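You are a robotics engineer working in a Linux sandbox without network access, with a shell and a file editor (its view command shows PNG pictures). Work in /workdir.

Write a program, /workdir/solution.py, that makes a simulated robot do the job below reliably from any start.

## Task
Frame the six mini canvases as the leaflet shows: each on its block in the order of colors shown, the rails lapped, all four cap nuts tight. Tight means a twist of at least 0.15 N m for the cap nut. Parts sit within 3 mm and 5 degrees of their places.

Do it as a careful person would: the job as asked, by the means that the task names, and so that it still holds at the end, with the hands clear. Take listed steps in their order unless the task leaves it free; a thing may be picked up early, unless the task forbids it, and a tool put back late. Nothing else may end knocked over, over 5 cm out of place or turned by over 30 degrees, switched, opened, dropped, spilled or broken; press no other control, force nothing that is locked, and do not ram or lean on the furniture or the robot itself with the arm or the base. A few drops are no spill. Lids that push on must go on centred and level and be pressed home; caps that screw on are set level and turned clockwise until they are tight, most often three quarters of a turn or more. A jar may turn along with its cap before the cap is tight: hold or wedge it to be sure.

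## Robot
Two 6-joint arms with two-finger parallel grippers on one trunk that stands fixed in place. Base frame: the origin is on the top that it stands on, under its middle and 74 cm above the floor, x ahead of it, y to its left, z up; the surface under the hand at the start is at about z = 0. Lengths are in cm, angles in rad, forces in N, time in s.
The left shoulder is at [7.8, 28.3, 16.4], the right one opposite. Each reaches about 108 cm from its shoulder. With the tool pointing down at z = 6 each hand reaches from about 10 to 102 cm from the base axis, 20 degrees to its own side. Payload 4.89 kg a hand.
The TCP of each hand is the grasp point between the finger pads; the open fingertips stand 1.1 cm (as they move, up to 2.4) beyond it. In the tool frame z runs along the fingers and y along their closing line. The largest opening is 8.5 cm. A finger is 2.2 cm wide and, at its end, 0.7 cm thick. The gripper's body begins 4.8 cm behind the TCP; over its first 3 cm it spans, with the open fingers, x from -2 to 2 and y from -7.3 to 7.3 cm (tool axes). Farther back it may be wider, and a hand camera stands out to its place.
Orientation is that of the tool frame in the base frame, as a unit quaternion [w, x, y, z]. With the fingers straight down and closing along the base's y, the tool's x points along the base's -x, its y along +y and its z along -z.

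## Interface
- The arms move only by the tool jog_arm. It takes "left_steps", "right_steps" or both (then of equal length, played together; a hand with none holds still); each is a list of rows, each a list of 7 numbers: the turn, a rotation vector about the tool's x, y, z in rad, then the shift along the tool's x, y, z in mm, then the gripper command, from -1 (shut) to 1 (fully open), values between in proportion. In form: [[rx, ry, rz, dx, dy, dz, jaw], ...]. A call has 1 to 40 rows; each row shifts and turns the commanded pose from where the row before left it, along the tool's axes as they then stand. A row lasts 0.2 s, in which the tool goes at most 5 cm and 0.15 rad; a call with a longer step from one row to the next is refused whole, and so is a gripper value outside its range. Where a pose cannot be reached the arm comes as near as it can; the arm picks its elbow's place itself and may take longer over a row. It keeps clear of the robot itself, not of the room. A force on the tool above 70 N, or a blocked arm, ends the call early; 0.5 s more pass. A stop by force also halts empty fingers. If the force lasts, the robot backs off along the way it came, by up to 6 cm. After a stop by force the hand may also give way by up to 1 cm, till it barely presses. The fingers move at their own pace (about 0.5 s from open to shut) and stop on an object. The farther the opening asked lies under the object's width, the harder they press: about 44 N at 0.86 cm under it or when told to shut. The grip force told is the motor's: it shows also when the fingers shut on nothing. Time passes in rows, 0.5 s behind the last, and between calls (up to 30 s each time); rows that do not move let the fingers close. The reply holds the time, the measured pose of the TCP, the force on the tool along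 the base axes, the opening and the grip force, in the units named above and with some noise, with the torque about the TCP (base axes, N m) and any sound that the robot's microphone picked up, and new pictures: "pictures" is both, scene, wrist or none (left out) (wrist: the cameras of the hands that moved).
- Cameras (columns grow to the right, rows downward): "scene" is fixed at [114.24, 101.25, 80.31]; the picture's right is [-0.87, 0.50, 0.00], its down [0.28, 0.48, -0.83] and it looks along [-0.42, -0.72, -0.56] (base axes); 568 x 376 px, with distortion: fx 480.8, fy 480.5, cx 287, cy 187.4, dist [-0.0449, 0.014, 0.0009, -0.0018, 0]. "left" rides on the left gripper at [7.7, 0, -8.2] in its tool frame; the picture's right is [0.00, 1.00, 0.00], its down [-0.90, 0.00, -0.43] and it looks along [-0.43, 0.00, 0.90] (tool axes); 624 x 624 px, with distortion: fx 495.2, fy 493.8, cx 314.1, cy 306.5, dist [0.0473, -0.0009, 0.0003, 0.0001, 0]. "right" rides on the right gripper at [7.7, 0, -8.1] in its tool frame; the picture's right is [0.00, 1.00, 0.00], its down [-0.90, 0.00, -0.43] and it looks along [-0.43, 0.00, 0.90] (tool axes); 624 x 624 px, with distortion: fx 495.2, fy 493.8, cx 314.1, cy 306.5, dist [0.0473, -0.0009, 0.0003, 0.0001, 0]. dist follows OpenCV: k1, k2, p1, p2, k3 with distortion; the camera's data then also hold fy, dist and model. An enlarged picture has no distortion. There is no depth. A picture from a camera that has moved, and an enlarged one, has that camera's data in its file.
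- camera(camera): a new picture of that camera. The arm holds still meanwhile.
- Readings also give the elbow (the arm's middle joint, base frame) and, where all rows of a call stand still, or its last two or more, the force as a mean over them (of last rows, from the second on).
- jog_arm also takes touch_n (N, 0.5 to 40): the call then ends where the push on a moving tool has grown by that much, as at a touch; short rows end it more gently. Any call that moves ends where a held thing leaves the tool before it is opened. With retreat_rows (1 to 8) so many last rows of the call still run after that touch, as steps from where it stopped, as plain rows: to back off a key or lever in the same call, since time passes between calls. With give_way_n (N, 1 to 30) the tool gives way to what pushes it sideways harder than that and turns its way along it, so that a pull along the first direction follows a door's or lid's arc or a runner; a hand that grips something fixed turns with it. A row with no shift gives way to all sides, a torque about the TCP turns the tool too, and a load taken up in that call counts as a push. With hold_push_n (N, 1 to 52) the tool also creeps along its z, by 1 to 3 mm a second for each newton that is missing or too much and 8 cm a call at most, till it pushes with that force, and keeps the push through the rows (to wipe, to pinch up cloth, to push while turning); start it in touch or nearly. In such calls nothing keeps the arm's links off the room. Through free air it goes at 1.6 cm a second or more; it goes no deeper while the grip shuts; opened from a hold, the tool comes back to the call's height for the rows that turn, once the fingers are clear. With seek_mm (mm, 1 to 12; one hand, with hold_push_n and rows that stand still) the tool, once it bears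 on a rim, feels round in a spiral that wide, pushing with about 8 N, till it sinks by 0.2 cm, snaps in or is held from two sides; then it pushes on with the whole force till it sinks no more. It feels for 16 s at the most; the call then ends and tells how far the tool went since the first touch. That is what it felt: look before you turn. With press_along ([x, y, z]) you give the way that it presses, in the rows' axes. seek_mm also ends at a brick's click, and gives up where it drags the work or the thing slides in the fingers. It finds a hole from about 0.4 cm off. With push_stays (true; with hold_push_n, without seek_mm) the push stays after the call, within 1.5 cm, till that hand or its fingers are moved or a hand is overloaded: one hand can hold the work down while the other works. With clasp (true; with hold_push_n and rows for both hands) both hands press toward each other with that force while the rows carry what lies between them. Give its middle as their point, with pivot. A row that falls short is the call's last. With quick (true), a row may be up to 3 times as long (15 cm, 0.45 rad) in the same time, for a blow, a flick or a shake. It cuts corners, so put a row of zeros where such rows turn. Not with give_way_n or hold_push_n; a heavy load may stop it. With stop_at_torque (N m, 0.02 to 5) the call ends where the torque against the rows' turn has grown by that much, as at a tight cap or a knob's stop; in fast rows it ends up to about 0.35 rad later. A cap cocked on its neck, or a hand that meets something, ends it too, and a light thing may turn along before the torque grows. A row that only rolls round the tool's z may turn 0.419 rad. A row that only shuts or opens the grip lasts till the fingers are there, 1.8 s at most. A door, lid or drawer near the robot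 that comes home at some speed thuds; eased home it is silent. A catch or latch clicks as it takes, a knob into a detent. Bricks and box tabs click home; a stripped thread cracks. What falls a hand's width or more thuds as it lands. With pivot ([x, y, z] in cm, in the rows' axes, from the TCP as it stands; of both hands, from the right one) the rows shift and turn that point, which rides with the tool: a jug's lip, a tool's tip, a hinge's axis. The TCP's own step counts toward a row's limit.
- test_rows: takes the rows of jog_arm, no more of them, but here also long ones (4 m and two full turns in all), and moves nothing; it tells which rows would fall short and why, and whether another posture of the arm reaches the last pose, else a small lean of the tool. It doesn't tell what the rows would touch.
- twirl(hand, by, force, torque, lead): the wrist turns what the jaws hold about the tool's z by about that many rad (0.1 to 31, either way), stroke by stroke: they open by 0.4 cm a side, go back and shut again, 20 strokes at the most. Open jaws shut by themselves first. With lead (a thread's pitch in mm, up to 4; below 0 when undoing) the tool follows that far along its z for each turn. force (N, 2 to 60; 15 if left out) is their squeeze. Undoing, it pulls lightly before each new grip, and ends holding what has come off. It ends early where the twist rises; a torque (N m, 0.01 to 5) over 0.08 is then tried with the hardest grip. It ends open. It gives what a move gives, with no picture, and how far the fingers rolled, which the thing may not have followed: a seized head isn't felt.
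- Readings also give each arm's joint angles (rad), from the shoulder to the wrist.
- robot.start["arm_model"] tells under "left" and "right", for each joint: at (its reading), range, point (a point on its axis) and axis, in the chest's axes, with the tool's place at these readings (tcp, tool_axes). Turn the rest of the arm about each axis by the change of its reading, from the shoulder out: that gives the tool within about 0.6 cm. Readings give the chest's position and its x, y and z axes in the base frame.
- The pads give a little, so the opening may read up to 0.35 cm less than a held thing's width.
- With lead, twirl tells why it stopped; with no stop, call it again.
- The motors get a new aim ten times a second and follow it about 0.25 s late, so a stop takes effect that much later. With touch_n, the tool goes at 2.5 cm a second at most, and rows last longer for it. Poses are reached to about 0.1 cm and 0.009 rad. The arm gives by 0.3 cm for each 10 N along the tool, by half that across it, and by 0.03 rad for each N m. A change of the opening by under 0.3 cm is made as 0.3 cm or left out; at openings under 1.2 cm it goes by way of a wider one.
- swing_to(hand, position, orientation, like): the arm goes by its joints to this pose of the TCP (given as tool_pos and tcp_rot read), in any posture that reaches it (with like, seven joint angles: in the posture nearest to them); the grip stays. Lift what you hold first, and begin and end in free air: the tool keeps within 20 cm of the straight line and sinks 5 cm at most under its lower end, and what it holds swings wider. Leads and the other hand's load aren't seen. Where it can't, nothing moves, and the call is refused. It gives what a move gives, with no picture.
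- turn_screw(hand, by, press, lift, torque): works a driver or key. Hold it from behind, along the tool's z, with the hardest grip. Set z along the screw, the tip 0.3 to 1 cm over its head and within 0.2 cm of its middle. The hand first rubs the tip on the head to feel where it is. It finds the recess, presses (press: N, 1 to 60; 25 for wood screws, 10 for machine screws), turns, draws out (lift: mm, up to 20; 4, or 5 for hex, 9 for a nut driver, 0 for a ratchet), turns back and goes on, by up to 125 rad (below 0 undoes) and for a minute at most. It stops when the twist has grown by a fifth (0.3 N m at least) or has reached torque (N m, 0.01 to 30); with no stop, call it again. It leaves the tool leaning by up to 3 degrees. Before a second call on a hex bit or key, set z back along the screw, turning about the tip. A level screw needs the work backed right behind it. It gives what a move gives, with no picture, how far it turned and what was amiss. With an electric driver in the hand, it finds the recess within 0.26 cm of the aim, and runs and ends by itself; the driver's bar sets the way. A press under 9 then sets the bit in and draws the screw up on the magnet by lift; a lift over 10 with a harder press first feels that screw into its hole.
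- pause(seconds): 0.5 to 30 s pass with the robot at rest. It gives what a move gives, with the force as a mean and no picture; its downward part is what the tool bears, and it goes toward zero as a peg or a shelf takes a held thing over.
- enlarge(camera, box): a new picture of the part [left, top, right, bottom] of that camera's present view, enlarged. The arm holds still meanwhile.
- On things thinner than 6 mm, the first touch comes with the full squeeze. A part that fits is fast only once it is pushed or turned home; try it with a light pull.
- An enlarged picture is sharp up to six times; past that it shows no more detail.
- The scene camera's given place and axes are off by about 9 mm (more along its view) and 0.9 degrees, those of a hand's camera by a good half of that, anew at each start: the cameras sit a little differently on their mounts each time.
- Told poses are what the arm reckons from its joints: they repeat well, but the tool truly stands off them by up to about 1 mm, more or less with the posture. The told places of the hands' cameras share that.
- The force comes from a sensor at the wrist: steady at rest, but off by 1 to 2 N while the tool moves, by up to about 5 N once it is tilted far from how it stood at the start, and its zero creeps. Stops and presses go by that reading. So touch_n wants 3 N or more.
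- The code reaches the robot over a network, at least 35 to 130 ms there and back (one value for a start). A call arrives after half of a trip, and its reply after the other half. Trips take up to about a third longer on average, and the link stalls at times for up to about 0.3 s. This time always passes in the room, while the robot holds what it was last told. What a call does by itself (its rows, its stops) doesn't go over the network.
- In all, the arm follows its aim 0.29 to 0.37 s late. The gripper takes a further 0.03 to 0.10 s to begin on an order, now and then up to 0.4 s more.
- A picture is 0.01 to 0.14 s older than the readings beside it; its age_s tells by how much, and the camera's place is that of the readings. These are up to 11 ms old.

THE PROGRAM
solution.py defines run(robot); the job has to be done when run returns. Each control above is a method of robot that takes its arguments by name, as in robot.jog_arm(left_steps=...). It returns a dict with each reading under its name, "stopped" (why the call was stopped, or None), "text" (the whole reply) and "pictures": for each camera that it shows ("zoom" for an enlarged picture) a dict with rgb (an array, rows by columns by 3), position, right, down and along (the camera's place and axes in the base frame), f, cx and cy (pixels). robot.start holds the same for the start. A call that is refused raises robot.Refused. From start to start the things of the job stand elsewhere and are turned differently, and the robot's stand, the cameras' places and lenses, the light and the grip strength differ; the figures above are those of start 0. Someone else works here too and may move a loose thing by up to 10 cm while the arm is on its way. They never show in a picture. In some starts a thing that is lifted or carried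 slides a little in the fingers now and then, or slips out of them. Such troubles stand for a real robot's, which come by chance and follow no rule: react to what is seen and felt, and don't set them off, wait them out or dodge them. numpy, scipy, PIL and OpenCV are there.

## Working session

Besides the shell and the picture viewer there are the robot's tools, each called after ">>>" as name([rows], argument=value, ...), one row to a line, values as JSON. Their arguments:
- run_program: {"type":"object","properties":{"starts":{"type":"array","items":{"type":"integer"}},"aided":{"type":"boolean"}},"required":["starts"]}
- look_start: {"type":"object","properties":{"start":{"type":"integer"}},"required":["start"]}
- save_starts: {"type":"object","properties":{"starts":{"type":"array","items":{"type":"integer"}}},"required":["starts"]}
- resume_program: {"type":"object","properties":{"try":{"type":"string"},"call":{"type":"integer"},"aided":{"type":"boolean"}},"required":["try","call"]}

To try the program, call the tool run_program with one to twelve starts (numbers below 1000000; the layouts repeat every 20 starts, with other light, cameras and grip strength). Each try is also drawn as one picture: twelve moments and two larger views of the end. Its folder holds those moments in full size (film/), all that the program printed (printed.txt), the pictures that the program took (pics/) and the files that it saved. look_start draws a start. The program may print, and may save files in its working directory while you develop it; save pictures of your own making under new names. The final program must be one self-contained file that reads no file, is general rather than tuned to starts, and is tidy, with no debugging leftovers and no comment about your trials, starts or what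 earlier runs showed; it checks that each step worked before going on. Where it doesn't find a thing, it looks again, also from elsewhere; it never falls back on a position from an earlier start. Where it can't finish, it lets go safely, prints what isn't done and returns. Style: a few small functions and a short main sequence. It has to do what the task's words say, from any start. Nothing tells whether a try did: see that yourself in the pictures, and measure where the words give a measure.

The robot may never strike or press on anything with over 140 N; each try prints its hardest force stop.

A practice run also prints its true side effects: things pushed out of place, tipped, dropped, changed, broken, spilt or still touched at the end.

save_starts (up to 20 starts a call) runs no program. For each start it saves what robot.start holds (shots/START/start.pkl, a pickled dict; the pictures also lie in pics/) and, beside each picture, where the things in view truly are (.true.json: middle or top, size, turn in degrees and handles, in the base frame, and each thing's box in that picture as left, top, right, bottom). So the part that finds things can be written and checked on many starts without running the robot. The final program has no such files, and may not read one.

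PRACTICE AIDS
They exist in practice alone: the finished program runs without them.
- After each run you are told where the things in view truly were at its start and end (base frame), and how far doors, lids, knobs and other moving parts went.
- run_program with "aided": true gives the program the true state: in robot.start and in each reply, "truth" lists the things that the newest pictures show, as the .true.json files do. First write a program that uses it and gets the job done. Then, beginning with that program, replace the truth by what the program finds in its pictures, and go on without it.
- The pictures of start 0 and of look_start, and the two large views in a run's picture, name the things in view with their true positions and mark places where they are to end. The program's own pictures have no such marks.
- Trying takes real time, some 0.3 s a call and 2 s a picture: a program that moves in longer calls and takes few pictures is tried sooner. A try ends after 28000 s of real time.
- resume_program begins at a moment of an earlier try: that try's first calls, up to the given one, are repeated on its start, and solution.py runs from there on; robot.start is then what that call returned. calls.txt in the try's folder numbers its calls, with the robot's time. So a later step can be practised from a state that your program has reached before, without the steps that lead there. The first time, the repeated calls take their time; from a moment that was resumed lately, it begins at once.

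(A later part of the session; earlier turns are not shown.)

```bash
cd /workdir && cat src/b_vision.py src/c_find.py
```

```text
# ---------------------------------------------------------------- pictures

class Camera:
    """What is learnt about a camera: how it sits off its told place, and its colour cast."""

    def __init__(self):
        self.offset = np.eye(4)
        self.cast = np.zeros(2)


class View:
    """A picture, with the pose of the camera and the fingers that stand in it."""

    def __init__(self, picture, camera, tool=None, opening=FULL_OPENING):
        self.camera, self.tool = camera, tool
        self.image = cv2.GaussianBlur(picture["rgb"].astype(np.float32), (0, 0), 0.7)
        self.told = shift(*picture["position"])
        self.told[:3, :3] = Rotation.from_matrix(np.c_[picture["right"], picture["down"], picture["along"]]).as_matrix()
        self.focal = np.array([picture["f"], picture.get("fy", picture["f"])])
        self.centre = np.array([picture["cx"], picture["cy"]])
        self.dist = picture.get("dist", np.zeros(5))
        self.fingers = [] if tool is None else [(tool @ T, half + 0.1) for T, half in finger_boxes(opening)]

    @property
    def pose(self):
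        return self.told @ self.camera.offset

    def project(self, points, pose=None):
        local = carry(inv(self.pose if pose is None else pose), points)
        depth = np.maximum(local[..., 2], 0.1)
        x, y = local[..., 0] / depth, local[..., 1] / depth
        k1, k2, p1, p2, k3 = self.dist
        r2 = np.minimum(x * x + y * y, 2)
        radial = 1 + r2 * (k1 + r2 * (k2 + r2 * k3))
        return np.stack([x * radial + 2 * p1 * x * y + p2 * (r2 + 2 * x * x),
                         y * radial + 2 * p2 * x * y + p1 * (r2 + 2 * y * y)], -1) * self.focal + self.centre

    def shows(self, points, boxes=()):
        pixels = self.project(points)
        inside = ((pixels > 4) & (pixels < np.array(self.image.shape[1::-1]) - 5)).all(1)
        inside[inside] = ~hidden(points[inside], self.pose[:3, 3], [*self.fingers, *boxes])
        return inside

    def sample(self, pixels):
        pixels = pixels.astype(np.float32)
        return cv2.remap(self.image, pixels[..., 0], pixels[..., 1], cv2.INTER_LINEAR, borderMode=cv2.BORDER_REPLICATE)

    def colours(self, points):
        """Warmth (yellow against blue), redness (red against green) and lightness at rows of points."""
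        r, g, b = np.moveaxis(np.log(self.sample(self.project(points)) + 10), -1, 0)
        return np.stack([(r + g) / 2 - b - self.camera.cast[0], r - g - self.camera.cast[1], (r + g + b) / 3], -1)


# ---------------------------------------------------------------- fitting a shape to the edges in pictures

PROFILE_STEP = 0.5


def visible_edges(view, shape, pose, boxes):
    """The edge points that the view shows (shape's frame), their normals in the picture, and which are outline."""
    sight = carry(inv(pose), view.pose[:3, 3]) - shape.points
    front_a, front_b = (sight * shape.face_a).sum(1) > 0, (sight * shape.face_b).sum(1) > 0
    outline = front_a != front_b
    keep = outline | (front_a & shape.crease)
    keep[keep] = view.shows(carry(pose, shape.points[keep]), [*shape.boxes_at(pose, -0.08), *boxes])
    facing, rim = unit(shape.face_a + shape.face_b)[keep], unit(np.cross(shape.tangents, sight))[keep]
    rim *= np.where((rim * facing).sum(1, keepdims=True) < 0, -1, 1)
    points = shape.cores[keep] + shape.rounding * np.where(outline[keep, None], rim, facing)
    pixels = view.project(carry(pose, points))
    along, outward = (view.project(carry(pose, points + 0.01 * way)) - pixels for way in (shape.tangents[keep], rim))
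    normals = unit(along[:, ::-1] * [1, -1])
    return points, normals * np.where((normals * outward).sum(1, keepdims=True) < 0, -1, 1), outline[keep]


def edge_evidence(view, pixels, normals, outline, reach):
    """How much the picture looks like an edge (0 to 1) at each step along each normal."""
    steps = np.arange(-reach - 8, reach + 8.1, PROFILE_STEP)
    lines = pixels[:, None] + normals[:, None] * steps[:, None]
    across = normals[:, None, ::-1] * [1, -1]
    profile = sum(view.sample(lines + k * across) for k in (-1.3, 0, 1.3)) / 3
    level = ndimage.uniform_filter1d(profile, 13, axis=1) + 20
    slope = np.linalg.norm(np.gradient(profile, PROFILE_STEP, axis=1) / level, axis=2)
    peak = ndimage.maximum_filter1d(slope, 7, axis=1) + 1e-6
    beyond = np.roll(ndimage.uniform_filter1d(slope, 7, axis=1), -10, axis=1) * outline[:, None]
    evidence = (slope / peak) ** 2 * peak ** 2 / (peak ** 2 + 0.04 ** 2 + 2 * beyond ** 2)
    return (evidence * np.where(outline, 1.0, 0.6)[:, None])[:, 16:-16]


def edge_problem(shape, pose, views, boxes, spread, axes):
    """For all visible edge points: how each moves along its normal with the pose, and the evidence there."""
    found = []
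    for view in views:
        points, normals, outline = visible_edges(view, shape, pose, boxes)
        if len(points):
            pixels = view.project(carry(pose, points))
            moves = [view.project(carry(nudged(pose, 1e-3 * way, axes), points)) - pixels for way in np.eye(6)]
            found.append((view, pixels, normals, outline, (np.array(moves) * normals).sum(2).T * 1e3))
    if not found:
        return np.zeros((0, 6)), np.zeros((0, 1)), np.zeros(0)
    motion = np.concatenate([f[4] for f in found])
    reach = int(np.clip(2.2 * np.percentile(np.linalg.norm(motion * spread, axis=1), 90) + 3, 4, 70))
    evidence = np.concatenate([edge_evidence(*f[:4], reach) for f in found])
    return motion, evidence, np.where(np.concatenate([f[3] for f in found]), 1.0, 0.6)


def search_step(motion, evidence, spread, rng):
    """The change of pose that gathers most evidence, by ever narrower random search."""
    rows, middle = np.arange(len(motion)), evidence.shape[1] // 2
    mean, scale = np.zeros(6), np.diag(spread)
    for _ in range(6):
        trials = mean + rng.standard_normal((400, 6)) @ scale.T
        blur = 0.25 * np.median(np.linalg.norm(motion @ scale, axis=1)) / PROFILE_STEP
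        soft = ndimage.gaussian_filter1d(ndimage.maximum_filter1d(evidence, 2 * int(blur) + 1, axis=1), max(blur / 2, 1.0), axis=1)
        columns = np.clip(np.round(trials @ motion.T / PROFILE_STEP).astype(int) + middle, 0, 2 * middle)
        best = trials[np.argsort(-soft[rows, columns].sum(1))[:30]]
        mean = best[:10].mean(0)
        scale = np.linalg.cholesky(np.cov(best.T) + np.diag(0.03 * spread + 1e-6) ** 2)
    return mean


def polish_step(motion, evidence, spread):
    """The change of pose that lays each edge point on the nearest edge in the picture."""
    steps = (np.arange(evidence.shape[1]) - evidence.shape[1] // 2) * PROFILE_STEP
    change = np.zeros(6)
    for window in np.geomspace(1.5, 0.7, 12):
        pull = evidence * np.exp(-0.5 * ((steps - (motion @ change)[:, None]) / window) ** 2)
        weight = pull.sum(1) + 1e-9
        target = pull @ steps / weight
        change = np.linalg.solve(motion.T * weight @ motion + np.diag(5 / (spread + 1e-6) ** 2),
                                 motion.T @ (weight * target))
    return change


def descend(thing, views, spread, boxes, axes, rounds, rng):
    """One search for the thing, in rounds that look this share of the spread far; a share of 0 only polishes."""
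    pose = thing.pose
    for share in rounds:
        motion, evidence, worth = edge_problem(thing.shape, pose, views, boxes, spread * share, axes)
        if len(motion) < 20:
            return thing.at(pose, 0.0)
        step = search_step(motion, evidence, spread * share, rng) if share else polish_step(motion, evidence, spread)
        pose = nudged(pose, step, axes)
    columns = np.round(motion @ step / PROFILE_STEP).astype(int)[:, None] + evidence.shape[1] // 2 + np.arange(-2, 3)
    return thing.at(pose, np.take_along_axis(evidence, np.clip(columns, 0, evidence.shape[1] - 1), 1).max(1).sum() / worth.sum())


def fit(thing, views, spread, others=(), axes=np.eye(3), tries=10):
    """The thing moved to where the views show it, searching about `spread` (x, y, z and three turns) far.

    Its score is the share of its edges that the pictures confirm.
    """
    search = (views, np.array(spread, float), boxes_of(others, 0.05), axes)
    rng = np.random.default_rng(0)
    found = descend(thing, *search, (0.15, 0, 0), rng)
    for attempt in range(tries):
        start = thing.at(nudged(thing.pose, min(attempt, 1) * rng.uniform(-1.2, 1.2, 6) * spread, axes))
        found = best([found, descend(start, *search, (1, 0.35, 0, 0), rng)])
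        found = best([found, descend(found, *search, (0.4, 0, 0), rng)])
        if found.score > 0.94 - 0.015 * attempt:
            break
    return found


def best(things):
    return max(things, key=lambda thing: thing.score, default=None)


def calibrate(camera, views, board):
    """Learn the camera's offset and colour cast from views of the bare backboard; gives the board and the misfit."""
    sightings = []
    for view in views:
        seen = fit(board, [view], (0.7, 0.7, 0.5, 0.01, 0.01, 0.03), tries=2)
        if seen.score > 0.5:
            points, normals, _ = visible_edges(view, BACKBOARD, seen.pose, [])
            sightings.append((view, points, normals, view.project(carry(seen.pose, points))))
    if len(sightings) < max(4, len(views) - 1):
        return board, np.inf

    def misfit(x):
        pose, offset = nudged(board.pose, x[:6]), nudged(np.eye(4), x[6:])
        edges = [((view.project(carry(pose, points), view.told @ offset) - pixels) * normals).sum(1)
                 / np.sqrt(len(points)) / 0.12 for view, points, normals, pixels in sightings]
        return np.concatenate([*edges, [pose[2, 3] / 0.06], pose[2, :2] / 0.002, x[6:9] / 0.5, x[9:] / 0.015])

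    result = least_squares(misfit, np.zeros(12), x_scale=[1, 1, 1, 0.03, 0.03, 0.03] * 2)
    pose, camera.offset = nudged(board.pose, result.x[:6]), nudged(np.eye(4), result.x[6:])
    bare = carry(pose, [[(x, y, PLATE_TOP) for x in (-3.5, 3.5) for y in np.linspace(-8, 8, 17)]])
    camera.cast = camera.cast + np.median([view.colours(bare)[0, :, :2] for view in views], axis=(0, 1))
    return Thing("backboard", BACKBOARD, flat(*pose[:2, 3], 0, heading(pose)), 1.0), 0.12 * np.sqrt(2 * result.cost / len(sightings))


# ---------------------------------------------------------------- finding things on the table

class Overhead:
    """The views merged into a map of colours, as seen from above at one height."""
    CELL, CORNER, CELLS = 0.25, np.array([24.0, -60.0]), (248, 496)

    def __init__(self, views, height):
        grid = np.dstack([np.indices(self.CELLS).transpose(1, 2, 0) * self.CELL + self.CORNER, np.full(self.CELLS, height)])
        self.grid, total, count = grid, np.zeros(grid.shape, np.float32), np.zeros(self.CELLS, np.float32)
        for view in views:
            shown = view.shows(grid.reshape(-1, 3)).reshape(self.CELLS)
            total += view.colours(grid) * shown[..., None]
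            count += shown
        self.known = count > 0
        self.colours = total / np.maximum(count, 1)[..., None]
        self.colours[~self.known] = np.median(self.colours[self.known], axis=0)

    def smooth(self, image, width):
        return cv2.GaussianBlur(image, (0, 0), width / self.CELL)

    def match(self, likeness, patches, yaw_step, apart, count, least):
        """The best places (x, y, yaw) for a pattern of patches (x, y, length, width, weight) on the map."""
        radius = int(max(np.hypot(abs(x) + a / 2, abs(y) + b / 2) for x, y, a, b, _ in patches) / self.CELL) + 1
        cells = np.dstack([*np.indices((2 * radius + 1,) * 2) - radius, np.zeros((2 * radius + 1,) * 2)]) * self.CELL
        yaws, scores = np.arange(0, PI, yaw_step), []
        for yaw in yaws:
            local, kernel = carry(turn(z=-yaw), cells)[..., :2], 0
            for x, y, a, b, weight in patches:
                cover = np.clip((np.array([a, b]) / 2 - np.abs(local - [x, y])) / self.CELL + 0.5, 0, 1).prod(2)
                kernel = kernel + weight * cover / cover.sum()
            scores.append(cv2.filter2D(likeness.astype(np.float32), -1, kernel) * self.known)
        top, which, places = np.max(scores, 0), np.argmax(scores, 0), []
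        while len(places) < count and top.max() > least:
            cell = np.unravel_index(top.argmax(), top.shape)
            x, y, yaw = *self.grid[cell][:2], yaws[which[cell]]
            places.append((x, y, yaw, top.max()))
            top[(np.abs(carry(inv(flat(x, y, 0, yaw)), self.grid)[..., :2]) < apart).all(2)] = 0
        return places


def surround(length, width, band, weight):
    """Patches that frame a rectangle."""
    return [(s * (length + band) / 2, 0, band, width, weight / 4) for s in (-1, 1)] + \
           [(0, s * (width + band) / 2, length, band, weight / 4) for s in (-1, 1)]


def find_backboard(views):
    """The backboard, by the dark grid that stays bare between the blocks or canvases."""
    top = Overhead(views, 2.2)
    warmth, redness, light = top.colours.transpose(2, 0, 1)
    table = np.median(top.colours[top.known], axis=0)
    dark = np.clip((table[2] + 0.2 - light) / 0.4, 0, 1) * np.clip(1.5 - np.hypot(warmth, redness) / 0.3, 0, 1)
    patches = [(x, 0, 1.6, 17, 0.2) for x in (-10.5, -3.5, 3.5, 10.5)] + [(0, 0, 22, 1.0, 0.2)]
    patches += [(x, y, 2.6, 4.6, -1 / 6) for x, y in BLOCKS]
    return best(fit(Thing("backboard", BACKBOARD, flat(x, y, 0, yaw)), views, (0.7, 0.7, 0, 0, 0, 0.03), tries=3)
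                for x, y, yaw, _ in top.match(dark, patches, 0.05, (3, 3), 3, 0.2))


def leaflet_at(x, y, yaw):
    """The sheet's pose for a leaflet whose foot has its middle at (x, y); at yaw 0 it faces away from the robot."""
    return flat(x, y, 0, yaw + PI / 2) @ LEAFLET_ON_FOOT


def find_leaflet(views):
    """The leaflet, by its pale sheet against what lies round it."""
    poses = np.array([leaflet_at(*place) for place in product(np.arange(12, 34), np.arange(-20, 22), np.arange(-0.5, 0.51, 0.05))])
    rim = LEAFLET.points[::3]
    contrast = np.zeros(len(poses))
    for view, (margin, sign) in product(views, ((-1.0, 1), (1.0, -1))):
        ring = rim * (1 + 2 * margin / LEAFLET.size)
        warmth, redness, light = view.colours(ring @ poses[:, :3, :3].transpose(0, 2, 1) + poses[:, None, :3, 3]).T
        contrast += sign * (light - 1.5 * np.hypot(warmth, redness)).mean(0)
    return best(fit(Thing("leaflet", LEAFLET, poses[k]), views, (0.8, 0.8, 0, 0, 0, 0.03)) for k in np.argsort(-contrast)[:3])


def read_plan(leaflet, views):
    """The colour that the leaflet's view from above shows for each block."""
    patch = np.array([(x, y, 0) for x in np.linspace(-1.4, 1.4, 5) for y in np.linspace(-2.2, 2.2, 7)])
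    cells = [carry(leaflet.pose @ PLAN_ON_LEAFLET, PLAN_SCALE * (patch + [x, y, 0])) for x, y in BLOCKS]
    return [colour_at(cell, views) for cell in cells]


def colour_at(points, views, boxes=()):
    """The middling warmth, redness and lightness at those of the points that the views show."""
    seen = np.concatenate([view.colours(points[None])[0, view.shows(points, boxes)] for view in views])
    return np.median(seen, axis=0) if len(seen) else np.zeros(3)
```

```bash
cd /workdir && cat src/d_arm.py src/e_plan.py
```

```text
# ---------------------------------------------------------------- the arms

class Arm:
    """Where the links of a six-joint arm stand for given poses of its tool."""
    ROLL_LIMIT = 2.95

    def __init__(self, model, chest):
        base, shoulder, _, elbow, wrist_1, wrist_2, _ = np.add(model["point"], chest)
        across, pointing = np.array(model["axis"][1]), np.array(model["tool_axes"][2])
        self.base = base
        self.offsets = (np.array([shoulder, elbow, wrist_1, wrist_2]) - base) @ across
        self.upper, self.fore = np.linalg.norm(np.cross([elbow - shoulder, wrist_1 - elbow], across), axis=1)
        hand = np.add(model["tcp"], chest) - wrist_2
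        self.hand, self.link = hand @ pointing, np.linalg.norm(np.cross(hand, pointing))

    def wrist(self, position, pointing):
        """The wrist's centre, the direction of the elbow's axis, and that of the wrist's middle axis."""
        centre = position - self.hand * pointing
        x, y, _ = (centre - self.base).T
        pan = np.arctan2(y, x) - np.arcsin(np.clip(self.offsets[3] / np.hypot(x, y), -1, 1))
        across = np.stack([-np.sin(pan), np.cos(pan), 0 * pan], -1)
        return centre, across, unit(np.cross(pointing, across))

    def roll(self, tools):
        across = self.wrist(tools[..., :3, 3], tools[..., :3, 2])[1]
        return np.arctan2((across * tools[..., :3, 0]).sum(-1), (across * tools[..., :3, 1]).sum(-1))

    def line(self, start, end, step=4.0):
        """Poses from start to end, a row apart, that keep the last joint within its range."""
        rolls = self.roll(np.array([start, end]))
        sweep = max(np.linalg.norm(rotvec(inv(start) @ end)), abs(rolls[1] - rolls[0]))
        for count in range(int(max(gap(start, end) / step, sweep / 0.13)) + 1, 200):
            share = np.linspace(0, 1, count + 1)
            poses = start + share[:, None, None] * (end - start)
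            pointing = unit(poses[:, :3, 2])
            back = -self.wrist(poses[:, :3, 3], pointing)[2]
            roll = np.interp(share, [0, 1], rolls)[:, None]
            x = np.cos(roll) * back + np.sin(roll) * np.cross(pointing, back)
            poses[:, :3, :3] = np.stack([x, np.cross(pointing, x), pointing], -1)
            if np.linalg.norm(rotvec(inv(poses[:-1]) @ poses[1:]), axis=1).max() < 0.14:
                break
        return poses[1:]

    def clearance(self, tools, boxes):
        """For each tool pose, how far the links stay from the boxes; far below zero where it is out of reach."""
        centre, across, middle = self.wrist(tools[:, :3, 3], tools[:, :3, 2])
        wrist_2 = centre - self.link * middle
        span = wrist_2 - self.offsets[3] * across - self.base
        reach = np.linalg.norm(span, axis=1, keepdims=True)
        along = (self.upper ** 2 - self.fore ** 2 + reach ** 2) / (2 * reach)
        elbow = (along * span + np.sqrt(np.maximum(self.upper ** 2 - along ** 2, 0)) * np.cross(span, across)) / reach
        shoulder_side, elbow_side, wrist_side, _ = self.base + self.offsets[:, None, None] * across
        palm, camera, knuckle, other_knuckle = (tools[:, :3] @ [[0, 8, 0, 0], [0, 0, 4.5, -4.5], [-11, -9, -6, -6], [1] * 4]).transpose(2, 0, 1)
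        links = [(shoulder_side, shoulder_side + elbow, 5.1, 22), (elbow_side + elbow, wrist_side + span, 4.0, 12),
                 (wrist_side + span, wrist_2, 4.2, 4), (wrist_2, centre, 4.2, 4), (centre, palm, 4.2, 4),
                 (camera, camera, 3.0, 1), (knuckle, other_knuckle, 2.2, 3)]
        room = np.full(len(tools), np.inf)
        for start, end, radius, count in links:
            points = np.linspace(start, end, count)
            distance = distance_to_boxes(points.reshape(-1, 3), boxes).reshape(count, -1)
            room = np.minimum(room, distance.min(0) - radius)
        reachable = (reach[:, 0] < self.upper + self.fore - 2) & (np.abs(self.roll(tools)) < self.ROLL_LIMIT)
        return np.where(reachable, room, -99.0)


class Setback(Exception):
    """A step did not go as planned; it may be tried again."""


class Hand:
    """One arm with its gripper and its camera."""

    def __init__(self, robot, side):
        self.robot, self.side, self.camera = robot, side, Camera()
        self.arm = Arm(robot.start["arm_model"][side], robot.start["chest position"])
        self.sign = np.sign(self.arm.base[1])
        self.jaw = 1.0
        self.read(robot.start)

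    def read(self, reply):
        """Take in a reply's readings; gives why the call was stopped, if it was."""
        self.pose = shift(*reply[f"{self.side}_tool_pos"])
        self.pose[:3, :3] = Rotation.from_quat(np.roll(reply[f"{self.side}_tcp_rot"], -1)).as_matrix()
        self.opening = reply[f"{self.side}_gripper_width"]
        return reply["stopped"]

    def play(self, poses, **options):
        steps = inv([self.pose, *poses[:-1]]) @ poses
        rows = np.c_[rotvec(steps), 10 * steps[:, :3, 3], np.full(len(steps), self.jaw)].tolist()
        for first in range(0, len(rows), 40):
            stopped = self.read(self.robot.jog_arm(**{f"{self.side}_steps": rows[first:first + 40]}, **options))
            if stopped:
                return stopped
        return None

    def move(self, *targets, step=4.0):
        """Go through these poses on straight lines, in free air."""
        lines = [self.arm.line(a, b, step) for a, b in zip([self.pose, *targets], targets)]
        stopped = self.play(np.concatenate(lines))
        if stopped or gap(self.pose, targets[-1]) > 1.0:
            raise Setback(f"the {self.side} hand did not get there: {stopped}")

    def settle(self, target, points=((0, 0, 0),)):
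        """Bring these points of the tool closely to where they are at the target.

        The joints ignore tiny corrections, so each approach starts from a little way off.
        """
        for _ in range(4):
            self.play([shift(0.3, 0.3, 0.6) @ target @ turn(0.015, 0.015, 0.03), target, target, target])
            if np.abs(carry(self.pose, points) - carry(target, points))[:, :2].max() < 0.04:
                return

    def feel(self, target, force=4.0):
        """Go slowly toward a pose; tells whether something was touched on the way."""
        return self.play(self.arm.line(self.pose, target, 0.4), touch_n=force) is not None

    def open_to(self, opening):
        self.jaw = float(np.clip(2 * opening / FULL_OPENING - 1, -1, 1))
        self.play([self.pose])

    def look(self):
        return View(self.robot.camera(camera=self.side)["pictures"][self.side], self.camera, self.pose, self.opening)


# ---------------------------------------------------------------- choosing how to hold a part

@dataclass(frozen=True)
class Handling:
    """How one kind of part is held and set in."""
    spins: int  # ways to turn the grip about the part's upright axis
    twins: int  # turns about that axis that leave the part as it was
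    offsets: tuple  # where the grip may lie from the part's middle, toward the camera
    tips: float  # how far the fingertips stay above the part's underside
    entry: float  # how high over its seat the part first meets the frame
    sight: tuple  # where the tool waits, from its final pose, to see both the part and its seat


# A rail is held near one end, so that the camera sees that end and its stud.
HANDLING = {CANVAS: Handling(4, 2, (0, -1.3, 1.3), 0.3, 0.9, (-5, 0, -4.6)),
            LONG_RAIL: Handling(2, 2, (STUD_X - 6, STUD_X - 4.5), 1.0, 2.9, (0, 3.5, -4.6)),
            SHORT_RAIL: Handling(2, 2, (STUD_Y - 6, STUD_Y - 4.5), 1.0, 1.9, (0, 3.5, -4.6)),
            NUT: Handling(24, 24, (0,), 0.3, 0.9, (-3, 0, -3.4))}
HOVER = 6.0
LEAFLET_ROOM = 0.8


@dataclass
class Grip:
    """A way to take a part: by which hand, with the tool at `hold` in the part's frame."""
    hand: Hand
    part: Thing
    hold: np.ndarray
    width: float
    opening: float
    cost: float

    @property
    def tool(self):
        return self.part.pose @ self.hold


def room(boxes, things):
    """How far the boxes stay from the things, up to 1 cm."""
    corners = corners_of(boxes)
    points = np.concatenate([thing.points() for thing in things])
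    points = points[((points > corners.min(0) - 1) & (points < corners.max(0) + 1)).all(1)]
    return min(distance_to_boxes(points, boxes).min(initial=1.0), distance_to_boxes(corners, boxes_of(things)).min())


def holds(part):
    """Tool poses in the part's frame that put the pads flat on it, with its width there and a cost."""
    shape, handling = part.shape, HANDLING[part.shape]
    faces = [turn(x=k * PI / 2) for k in range(4 if shape in (LONG_RAIL, SHORT_RAIL) else 1)]
    floor = part.points()[:, 2].min()
    for face, spin, tilt in product(faces, range(handling.spins), range(-8 if shape is NUT else -1, 8 if shape is NUT else 2)):
        hold = face @ turn(z=2 * PI * spin / handling.spins) @ turn(y=PI + tilt * PI / 8)
        tool = part.pose @ hold
        if tool[2, 2] > -0.68 or (shape is NUT and tilt and abs(tool[2, 1]) > 0.1):
            continue
        width = shape.size[0] if shape is NUT else np.abs(hold[:3, 1]) @ shape.size
        axis = np.abs(hold[:3, 2]).argmax()
        square = abs(hold[axis, 2])
        bite = (shape.size[axis] / 2 - handling.tips - 1.1 * np.sqrt(1 - min(square, 1) ** 2)) / square
        for offset in handling.offsets:
            grip = hold @ shift(offset, 0, min(bite, 0.45) - tip_reach(width))
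            sunk = floor + 0.22 - corners_of(placed(part.pose @ grip, finger_boxes(width)))[:, 2].min()
            cost = 4 * (1 + tool[2, 2]) + 0.5 * abs(offset - handling.offsets[0]) + 0.8 * (width > 6)
            yield grip @ shift(z=max(sunk, 0) / tool[2, 2]), width, cost + 4 * max(sunk, 0)


def grips(part, hands, others, leaflet):
    """All the ways to take the part that leave room for the fingers, best first."""
    found = []
    for hold, width, cost in holds(part):
        tool = part.pose @ hold
        if corners_of(placed(tool, gripper_boxes(width)[-2:]))[:, 2].min() < TRAY_TOP + 0.5:
            continue
        for play in (1.1, 0.5):
            spare = room(placed(tool, gripper_boxes(width + play)), others)
            if spare > 0.3:
                break
        for hand in hands:
            total = cost + (play < 1) + 8 * max(0.3 - spare, 0) + reach_cost(hand, tool[None], leaflet)[0]
            if spare > -0.1 and total < 50:
                found.append(Grip(hand, part, hold, width, width + play, total))
    return sorted(found, key=lambda grip: grip.cost)


def reach_cost(hand, tools, leaflet):
    """What speaks against these tool poses: a long reach, a wound-up wrist, the leaflet in the way."""
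    clear = hand.arm.clearance(tools, leaflet.boxes())
    far = np.linalg.norm(tools[:, :3, 3] - hand.arm.base, axis=1)
    return 0.01 * far + 0.2 * np.abs(hand.arm.roll(tools)) + np.where(clear < LEAFLET_ROOM, 3 - 0.6 * clear, 0)


def best_move(options, goals_for, others, leaflet):
    """The best pair of a grip and a pose to bring the part to, or None; goals_for(grip) lists (pose, cost)."""
    moves = []
    for grip in options:
        goals = goals_for(grip)
        if goals:
            tools = np.array([goal for goal, _ in goals]) @ grip.hold
            costs = grip.cost + reach_cost(grip.hand, tools, leaflet) + [cost for _, cost in goals]
            costs += 0.15 * np.abs(grip.hand.arm.roll(tools) - grip.hand.arm.roll(grip.tool))
            moves += [(cost, grip, goal) for cost, (goal, _) in zip(costs, goals) if cost < 50]
    for _, grip, goal in sorted(moves, key=lambda move: move[0])[:400]:
        if room(placed(goal @ grip.hold, gripper_boxes(grip.width + 0.5)), others) > -0.1:
            return grip, goal
    return None


def seat_goals(grip, seat):
    """The part's poses in its seat, if this grip can bring it there."""
    shape = grip.part.shape
    if grip.hold[2, 2] > (-0.99 if shape is NUT else -0.9):
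        return []
    twins = HANDLING[shape].twins
    return [(seat @ turn(z=2 * PI * k / twins), 0.0) for k in range(twins)]
```

```bash
cd /workdir && cat src/f_bench.py; cat dev/build.sh dev/devlib.py dev/survey.py dev/common.py dev/e4.py
```

```text
# ---------------------------------------------------------------- the work bench

class Unfinished(Exception):
    """The job cannot be carried on."""


ON_TABLE = (0.5, 0.5, 0.04, 0.003, 0.003, 0.02)
LOOSE = (0.5, 0.5, 0.3, 0.08, 0.08, 0.08)
IN_HAND = (0.5, 0.1, 0.3, 0.01, 0.08, 0.015)
SURE = 0.5


def aimed(point, distance, yaw=0.0, pitch=0.0):
    """The tool pose whose camera looks at the point from this far."""
    facing = turn(z=yaw) @ DOWN @ turn(y=pitch)
    return shift(*point) @ facing @ shift(*-carry(CAMERA_IN_TOOL, [0, 0, distance]))


class Bench:
    """The two hands, and all that is known of the things on the table."""

    def __init__(self, robot):
        self.robot = robot
        self.right, self.left = self.hands = Hand(robot, "right"), Hand(robot, "left")
        self.board = self.leaflet = None
        self.loose, self.seated = [], []

    def fixed(self):
        """The backboard and what sits on it."""
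        return [self.board, *(part.at(self.board.pose @ part.pose) for part in self.seated)]

    def others(self, part):
        return [*self.fixed(), *(other for other in self.loose if other is not part)]

    def park(self, hand):
        rest = flat(42, hand.sign * 42, 32) @ DOWN
        if gap(hand.pose, rest) > 1:
            hand.move(shift(z=max(14 - hand.pose[2, 3], 0)) @ hand.pose, rest)

    def travel(self, hand, target):
        """Bring a hand to a pose above the work, with the other hand out of the way."""
        self.park(self.left if hand is self.right else self.right)
        hand.move(target)

    def look(self, hand, pose):
        self.travel(hand, pose)
        return hand.look()

    def clearance(self, hand, poses, leaflet=None):
        return hand.arm.clearance(np.array(poses), (leaflet or self.leaflet).boxes())

    def look_round(self, hand, poses):
        """Views from those of the poses that the arm can take up."""
        return [self.look(hand, pose) for pose in poses if self.clearance(hand, [pose])[0] > LEAFLET_ROOM]


def view_leaflet(bench):
    """Find the leaflet, from more places if need be; gives the views."""
    views = []
    for point, distance, yaw in (((23, 3, 13), 52, 2.5), ((23, -8, 13), 50, 2.7), ((23, 12, 13), 48, 2.3)):
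        views.append(bench.look(bench.right, aimed(point, distance, yaw, -0.45)))
        bench.leaflet = find_leaflet(views)
        log('leaflet', f'{bench.leaflet.score:.2f}', ps(bench.leaflet.pose @ inv(LEAFLET_ON_FOOT)))
        if bench.leaflet.score > 0.7:
            return views
    raise Unfinished("the leaflet cannot be seen")


def move_leaflet(bench, goal):
    """Take the leaflet by its top edge and stand it at this pose."""
    hand = bench.right
    edge = shift(0, LEAFLET_HEIGHT / 2 - 0.6, -0.15) @ turn(x=PI / 2)
    hold = min((edge, edge @ turn(z=PI)), key=lambda hold: abs(hand.arm.roll(goal @ hold)))
    for _ in range(3):
        tool = bench.leaflet.pose @ hold
        hand.open_to(4.5)
        bench.travel(hand, tool @ shift(z=-11))
        hand.move(tool @ shift(z=-3.5))
        try:
            if not hand.feel(tool):
                hand.open_to(0)
                log('  leaflet held', hand.opening, hand.reply['right_wrist_force'], hand.reply['right_ft_torque'])
                hand.move(shift(z=0.6) @ tool, step=0.5)
                log('  leaflet up', hand.opening, hand.reply['right_wrist_force'], hand.reply['right_ft_torque'])
                hand.move(shift(z=0.6) @ goal @ hold, step=1.5)
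                log('  leaflet down', hand.feel(goal @ hold), err(hand.pose, goal @ hold))
        except Setback as setback:
            print(setback)
        hand.open_to(4.5)
        hand.move(hand.pose @ shift(z=-11))
        hand.open_to(FULL_OPENING)
        view_leaflet(bench)
        if gap(bench.leaflet.pose, goal) < 1.5:
            return


def make_room(bench, hand, poses):
    """Stand the leaflet aside if the arm would brush it at one of these poses."""
    def spare(leaflet_pose):
        return min(bench.clearance(hand, poses, bench.leaflet.at(leaflet_pose)).min(), 2.5)

    if spare(bench.leaflet.pose) < LEAFLET_ROOM:
        place = max((leaflet_at(20.5, y, 0) for y in sorted(range(-12, 13, 2), key=abs)), key=spare)
        log('make room', hand.side, spare(bench.leaflet.pose), spare(place), ps(place))
        move_leaflet(bench, place)
    if spare(bench.leaflet.pose) < 0:
        raise Setback("the leaflet is in the arm's way")


def view_table(bench, height=28):
    views = []
    for hand in bench.hands:
        hand.open_to(FULL_OPENING)
        places = [(46, 3), (58, 5), (46, 20), (58, 22), (58, 38), (46, 38)]
        views += bench.look_round(hand, [flat(x, hand.sign * y, height) @ DOWN for x, y in places])
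    return views


def learn_camera(bench, hand):
    """Calibrate a hand's camera on the bare backboard."""
    middle = bench.board.pose[:3, 3] + [0, 0, 2]
    poses = [aimed(middle + [dx, dy, 0], distance, yaw) for dx, dy, distance, yaw in
             ((-2, -7, 32, 0), (0, 0, 21, -1.4), (0, 0, 30, -1.4), (-2, 7, 32, 0), (0, 0, 30, 1.4), (0, 0, 21, 1.4))]
    make_room(bench, hand, poses)
    bench.board, misfit = calibrate(hand.camera, bench.look_round(hand, poses), bench.board)
    log('cal', hand.side, f'{misfit:.2f}', ps(bench.board.pose), hand.camera.offset[:3, 3], rotvec(hand.camera.offset), hand.camera.cast)
    return misfit


def pick(bench, grip):
    """Take the part, after a close look at it; gives the grip as it was made."""
    hand, others = grip.hand, bench.others(grip.part)
    hand.open_to(grip.opening)
    view = bench.look(hand, grip.tool @ shift(z=-HOVER))
    part = fit(grip.part, [view], LOOSE, others)
    log('pick', part.name, hand.side, f'{part.score:.2f}', ps(part.pose), 'moved', err(part.pose, grip.part.pose), 'view', view.index, f'w {grip.width:.2f} {grip.opening:.2f}')
    if part.score < SURE:
        raise Setback(f"the {part.name} is not where it was")
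    if lean(part.pose) < 0.12:
        part = fit(part.at(flat(*part.pose[:3, 3], heading(part.pose))), [view], (0.1, 0.1, 0.1, 0, 0, 0.02 * (part.shape is not NUT)), others, tries=0)
        log('  flat', f'{part.score:.2f}', ps(part.pose))
    bench.loose.remove(grip.part)
    grip = replace(grip, part=part)
    hand.settle(grip.tool @ shift(z=-2.5))
    touched = hand.feel(grip.tool)
    log('  at', touched, err(hand.pose, grip.tool))
    if touched and gap(hand.pose, grip.tool) > 0.25:
        raise Setback(f"the fingers met something beside the {part.name}")
    hand.open_to(grip.width - 0.9)
    log('  shut', hand.opening, hand.reply[hand.side + '_gripper_force'], hand.reply[hand.side + '_wrist_force'])
    if abs(hand.opening - grip.width + 0.1) > 0.35:
        raise Setback(f"the fingers missed the {part.name}")
    grip.hold = inv(part.pose) @ hand.pose
    hand.move(shift(z=HOVER + 0.5) @ hand.pose, step=2)
    return grip


def line_up(bench, grip, seat):
    """See the held part and its seat in one picture; gives the tool's pose with the part seated."""
    hand, shape = grip.hand, grip.part.shape
    tool = bench.board.pose @ seat @ grip.hold
    inward = np.sign(tool[:3, 1] @ (bench.board.pose - tool)[:3, 3])
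    level = tool[:3, :3] @ (np.array(HANDLING[shape].sight) * [1, inward, 0])
    view = bench.look(hand, shift(*level[:2], -HANDLING[shape].sight[2]) @ tool)
    held = fit(grip.part.at(hand.pose @ inv(grip.hold)), [view], IN_HAND, axes=hand.pose[:3, :3])
    board = fit(bench.board, [view], ON_TABLE, [held, *bench.fixed()[1:]])
    log('  held', f'{held.score:.2f}', err(inv(hand.pose) @ held.pose, inv(grip.hold)), ps(inv(hand.pose) @ held.pose), 'view', view.index)
    log('  board', f'{board.score:.2f}', ps(board.pose))
    grip.hold = inv(held.pose) @ hand.pose
    bench.board = board.at(flat(*board.pose[:2, 3], 0, heading(board.pose)))
    goal = board.pose @ seat
    if shape is NUT:
        stud = fit(Thing("stud", STUD, flat(*goal[:2, 3], board.pose[2, 3])), [view], (0.15, 0.15, 0.02, 0, 0, 0), [held, *bench.fixed()[1:]])
        log('  stud', f'{stud.score:.2f}', stud.pose[:3, 3] - goal[:3, 3])
        goal[:2, 3] = stud.pose[:2, 3]
    return goal @ grip.hold


def lower(bench, grip, seat):
    hand, shape = grip.hand, grip.part.shape
    for attempt in range(3):
        tool = line_up(bench, grip, seat)
        ends = carry(inv(grip.hold), [[side * shape.size[0] / 2, 0, 0] for side in (-1, 1)])
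        above = shift(z=HANDLING[shape].entry + 0.5) @ tool
        hand.move(shift(z=1) @ above)
        hand.settle(above, ends)
        log('  above', err(hand.pose, above))
        touched = False
        if shape in (LONG_RAIL, SHORT_RAIL):
            touched = hand.feel(shift(z=tool[2, 3] + 1.35 - hand.pose[2, 3]) @ hand.pose)
            log('  on studs', touched, err(hand.pose, tool), hand.reply[hand.side + '_wrist_force'])
            if not touched:
                outward = np.sign(tool[:3, 1] @ (tool - bench.board.pose)[:3, 3])
                for k in range(1):
                    hand.play(hand.arm.line(hand.pose, hand.pose @ shift(y=0.17 * outward) @ turn(z=-0.008 * outward), 0.1))
                    log('  out', outward, err(hand.pose, tool), hand.reply[hand.side + '_wrist_force'], hand.reply[hand.side + '_ft_torque'])
        touched = touched or hand.feel(shift(z=tool[2, 3] - 0.4 - hand.pose[2, 3]) @ hand.pose)
        log('  down', touched, err(hand.pose, tool), hand.reply[hand.side + '_wrist_force'], hand.reply[hand.side + '_ft_torque'], hand.opening)
        if shape is NUT or hand.pose[2, 3] < tool[2, 3] + 0.45:
            return tool
        hand.move(shift(z=1) @ above, step=1)
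    raise Setback(f"the {grip.part.name} does not go in")


def let_go(grip):
    hand = grip.hand
    hand.open_to(grip.width + 0.5)
    hand.move(hand.pose @ shift(z=-2), step=1)
    hand.move(shift(z=4) @ hand.pose)


def check(bench, grip, seat):
    view = grip.hand.look()
    want = bench.board.pose @ seat
    part = fit(grip.part.at(want), [view], (0.3, 0.3, 0.3, 0.04, 0.04, 0.04), bench.fixed()[1:])
    log('  check', f'{part.score:.2f}', err(part.pose, want), 'view', view.index, 't', grip.hand.reply['time'])
    bench.seated.append(part.at(seat))
#!/bin/bash
# usage: build.sh [dev files...]  -> solution.py = src/[a-y]_*.py + dev files (or src/z_*.py)
cd /workdir
if [ $# -eq 0 ]; then cat src/[a-z]_*.py > solution.py; else cat src/[a-y]_*.py dev/devlib.py "$@" > solution.py; fi
python3 -c "import ast;ast.parse(open('/workdir/solution.py').read())" && wc -l solution.py


import builtins, pickle, time, traceback
np.set_printoptions(precision=3, suppress=True, linewidth=170)
LOG = open('log.txt', 'w')
def log(*a): builtins.print(*a, file=LOG, flush=True)
def ps(T): return f'[{T[0,3]:.2f} {T[1,3]:.2f} {T[2,3]:.2f} | {np.degrees(heading(T)):.2f} z {T[0,2]:.3f} {T[1,2]:.3f} {T[2,2]:.2f}]'
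def err(A, B):
    D = inv(B) @ A
    return f'{D[:3,3]} {rotvec(D)}'
VIEWS = []
_look = Hand.look
def look(self):
    cam = self.robot.camera
    def spy(**k):
        r = cam(**k); VIEWS.append((self.side, TAG[0], None, None, self.opening, r['pictures'][self.side], r.get('truth'))); return r
    class P: camera = staticmethod(spy)
    robot, self.robot = self.robot, P
    try: v = _look(self)
    finally: self.robot = robot
    VIEWS[-1] = (*VIEWS[-1][:2], self.pose[:3, 3].copy(), self.pose[:3, :3].copy(), *VIEWS[-1][4:])
    v.index = len(VIEWS) - 1
    return v
TAG = ['']
Hand.look = look
_read = Hand.read
def read(self, reply):
    self.reply = reply
    return _read(self, reply)
Hand.read = read
def save(**k): pickle.dump(dict(pics=VIEWS, **k), open('data.pkl', 'wb'))
from common import *
RUNS = {s: glob.glob(f'/workdir/runs/01[789]_start{s}')[0] for s in range(20, 40) if s != 34}; RUNS[34] = '/workdir/runs/015_start34'
CAL = pickle.load(open('/workdir/dev/cal2.pkl', 'rb')) if os.path.exists('/workdir/dev/cal2.pkl') else {}
class S: pass
def survey(s):
    d = pickle.load(open(RUNS[s] + '/data.pkl', 'rb')); o = S(); o.cam = {h: Camera() for h in ('left', 'right')}
    P = d['pics'][:19] if s == 34 else d['pics']
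    mk = lambda tag, hands=('left', 'right'): [mkview(p, o.cam[p[0]]) for p in P if p[1] == tag and p[0] in hands]
    o.leaf, o.zone = mk('leaf'), mk('zone'); o.truth = truth(data(s - 20))
    if s not in CAL:
        b = find_backboard(o.zone)
        for h in ('right', 'left'): b, _ = calibrate(o.cam[h], mk('cal', (h,)), b)
        CAL[s] = ({h: (c.offset, c.cast) for h, c in o.cam.items()}, b.pose, find_leaflet(o.leaf).pose); pickle.dump(CAL, open('/workdir/dev/cal2.pkl', 'wb'))
    for h, c in o.cam.items(): c.offset, c.cast = CAL[s][0][h]
    o.board = Thing('backboard', BACKBOARD, CAL[s][1], 1.); o.leaflet = Thing('leaflet', LEAFLET, CAL[s][2])
    return o
import sys, glob, time, os
sys.path.insert(0, '/workdir/dev')
from data import *; from mont import mont
exec(compile(''.join(open(f).read() for f in sorted(glob.glob('/workdir/src/[a-y]_*.py'))), 'sol', 'exec'))
np.set_printoptions(precision=3, suppress=True, linewidth=170)
def mkview(p, cam):
    T = shift(*p[2]); T[:3, :3] = p[3]
    return View(p[5], cam, T, p[4])
def draw(view, things, scale=1.0, fingers=False, others=()):
    im = cv2.resize(np.clip(view.image, 0, 255).astype(np.uint8)[..., ::-1], None, fx=scale, fy=scale, interpolation=cv2.INTER_CUBIC)
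    for t in things:
        pts, n, o = visible_edges(view, t.shape, t.pose, boxes_of(others))
        for u, k in zip((view.project(carry(t.pose, pts)) + .5) * scale - .5, o):
            cv2.circle(im, tuple(np.round(u * 16).astype(int).tolist()), 12, (0, 255, 0) if k else (255, 0, 255), -1, cv2.LINE_AA, 4)
        u = view.project(t.pose[:3, 3]) * scale
        if np.abs(u).max() < 3000: cv2.putText(im, f'{t.name} {t.score:.2f}', tuple(u.astype(int).tolist()), 0, .4, (255, 255, 255), 1)
    if fingers:
        for T, h in view.fingers:
            P = carry(T, np.array(list(product((-1, 1), repeat=3))) * (h - .1))
            cv2.polylines(im, [cv2.convexHull((view.project(P) * scale).astype(np.int32))], True, (0, 200, 255), 1)
    return im
def load(run): return pickle.load(open(glob.glob(f'/workdir/runs/{run}*/data.pkl')[0], 'rb'))
def camera_of(t, r):
    c = Camera(); c.offset = nudged(np.eye(4), np.r_[t, r]); return c
def crop(view, things, centre, half, scale, **k):
    im = draw(view, things, scale, **k); u = (view.project(np.array(centre, float)) * scale).astype(int); h = int(half * scale)
    im = cv2.copyMakeBorder(im, h, h, h, h, cv2.BORDER_CONSTANT)
    u = np.clip(u, 0, im.shape[0] - 2 * h)
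    return im[u[1]:u[1] + 2 * h, u[0]:u[0] + 2 * h]

def run(robot):
    try: main(robot)
    except Exception: log(traceback.format_exc())
    save(truth=robot.start['truth'])
def main(robot):
    b = Bench(robot); L, R = b.left, b.right
    TAG[0] = 'leaf'; lv = view_leaflet(b)
    TAG[0] = 'zone'; views = view_table(b)
    b.board = find_backboard(views); log('board', len(views), b.board.score, ps(b.board.pose))
    TAG[0] = 'cal'; learn_camera(b, R)
    b.leaflet = find_leaflet(lv); home = b.leaflet.pose
    learn_camera(b, L)
    if False:
        TAG[0] = 'aside'; move_leaflet(b, leaflet_at(20.5, -8, 0))
        TAG[0] = 'back'; move_leaflet(b, home)
    b.park(L); b.park(R)
```

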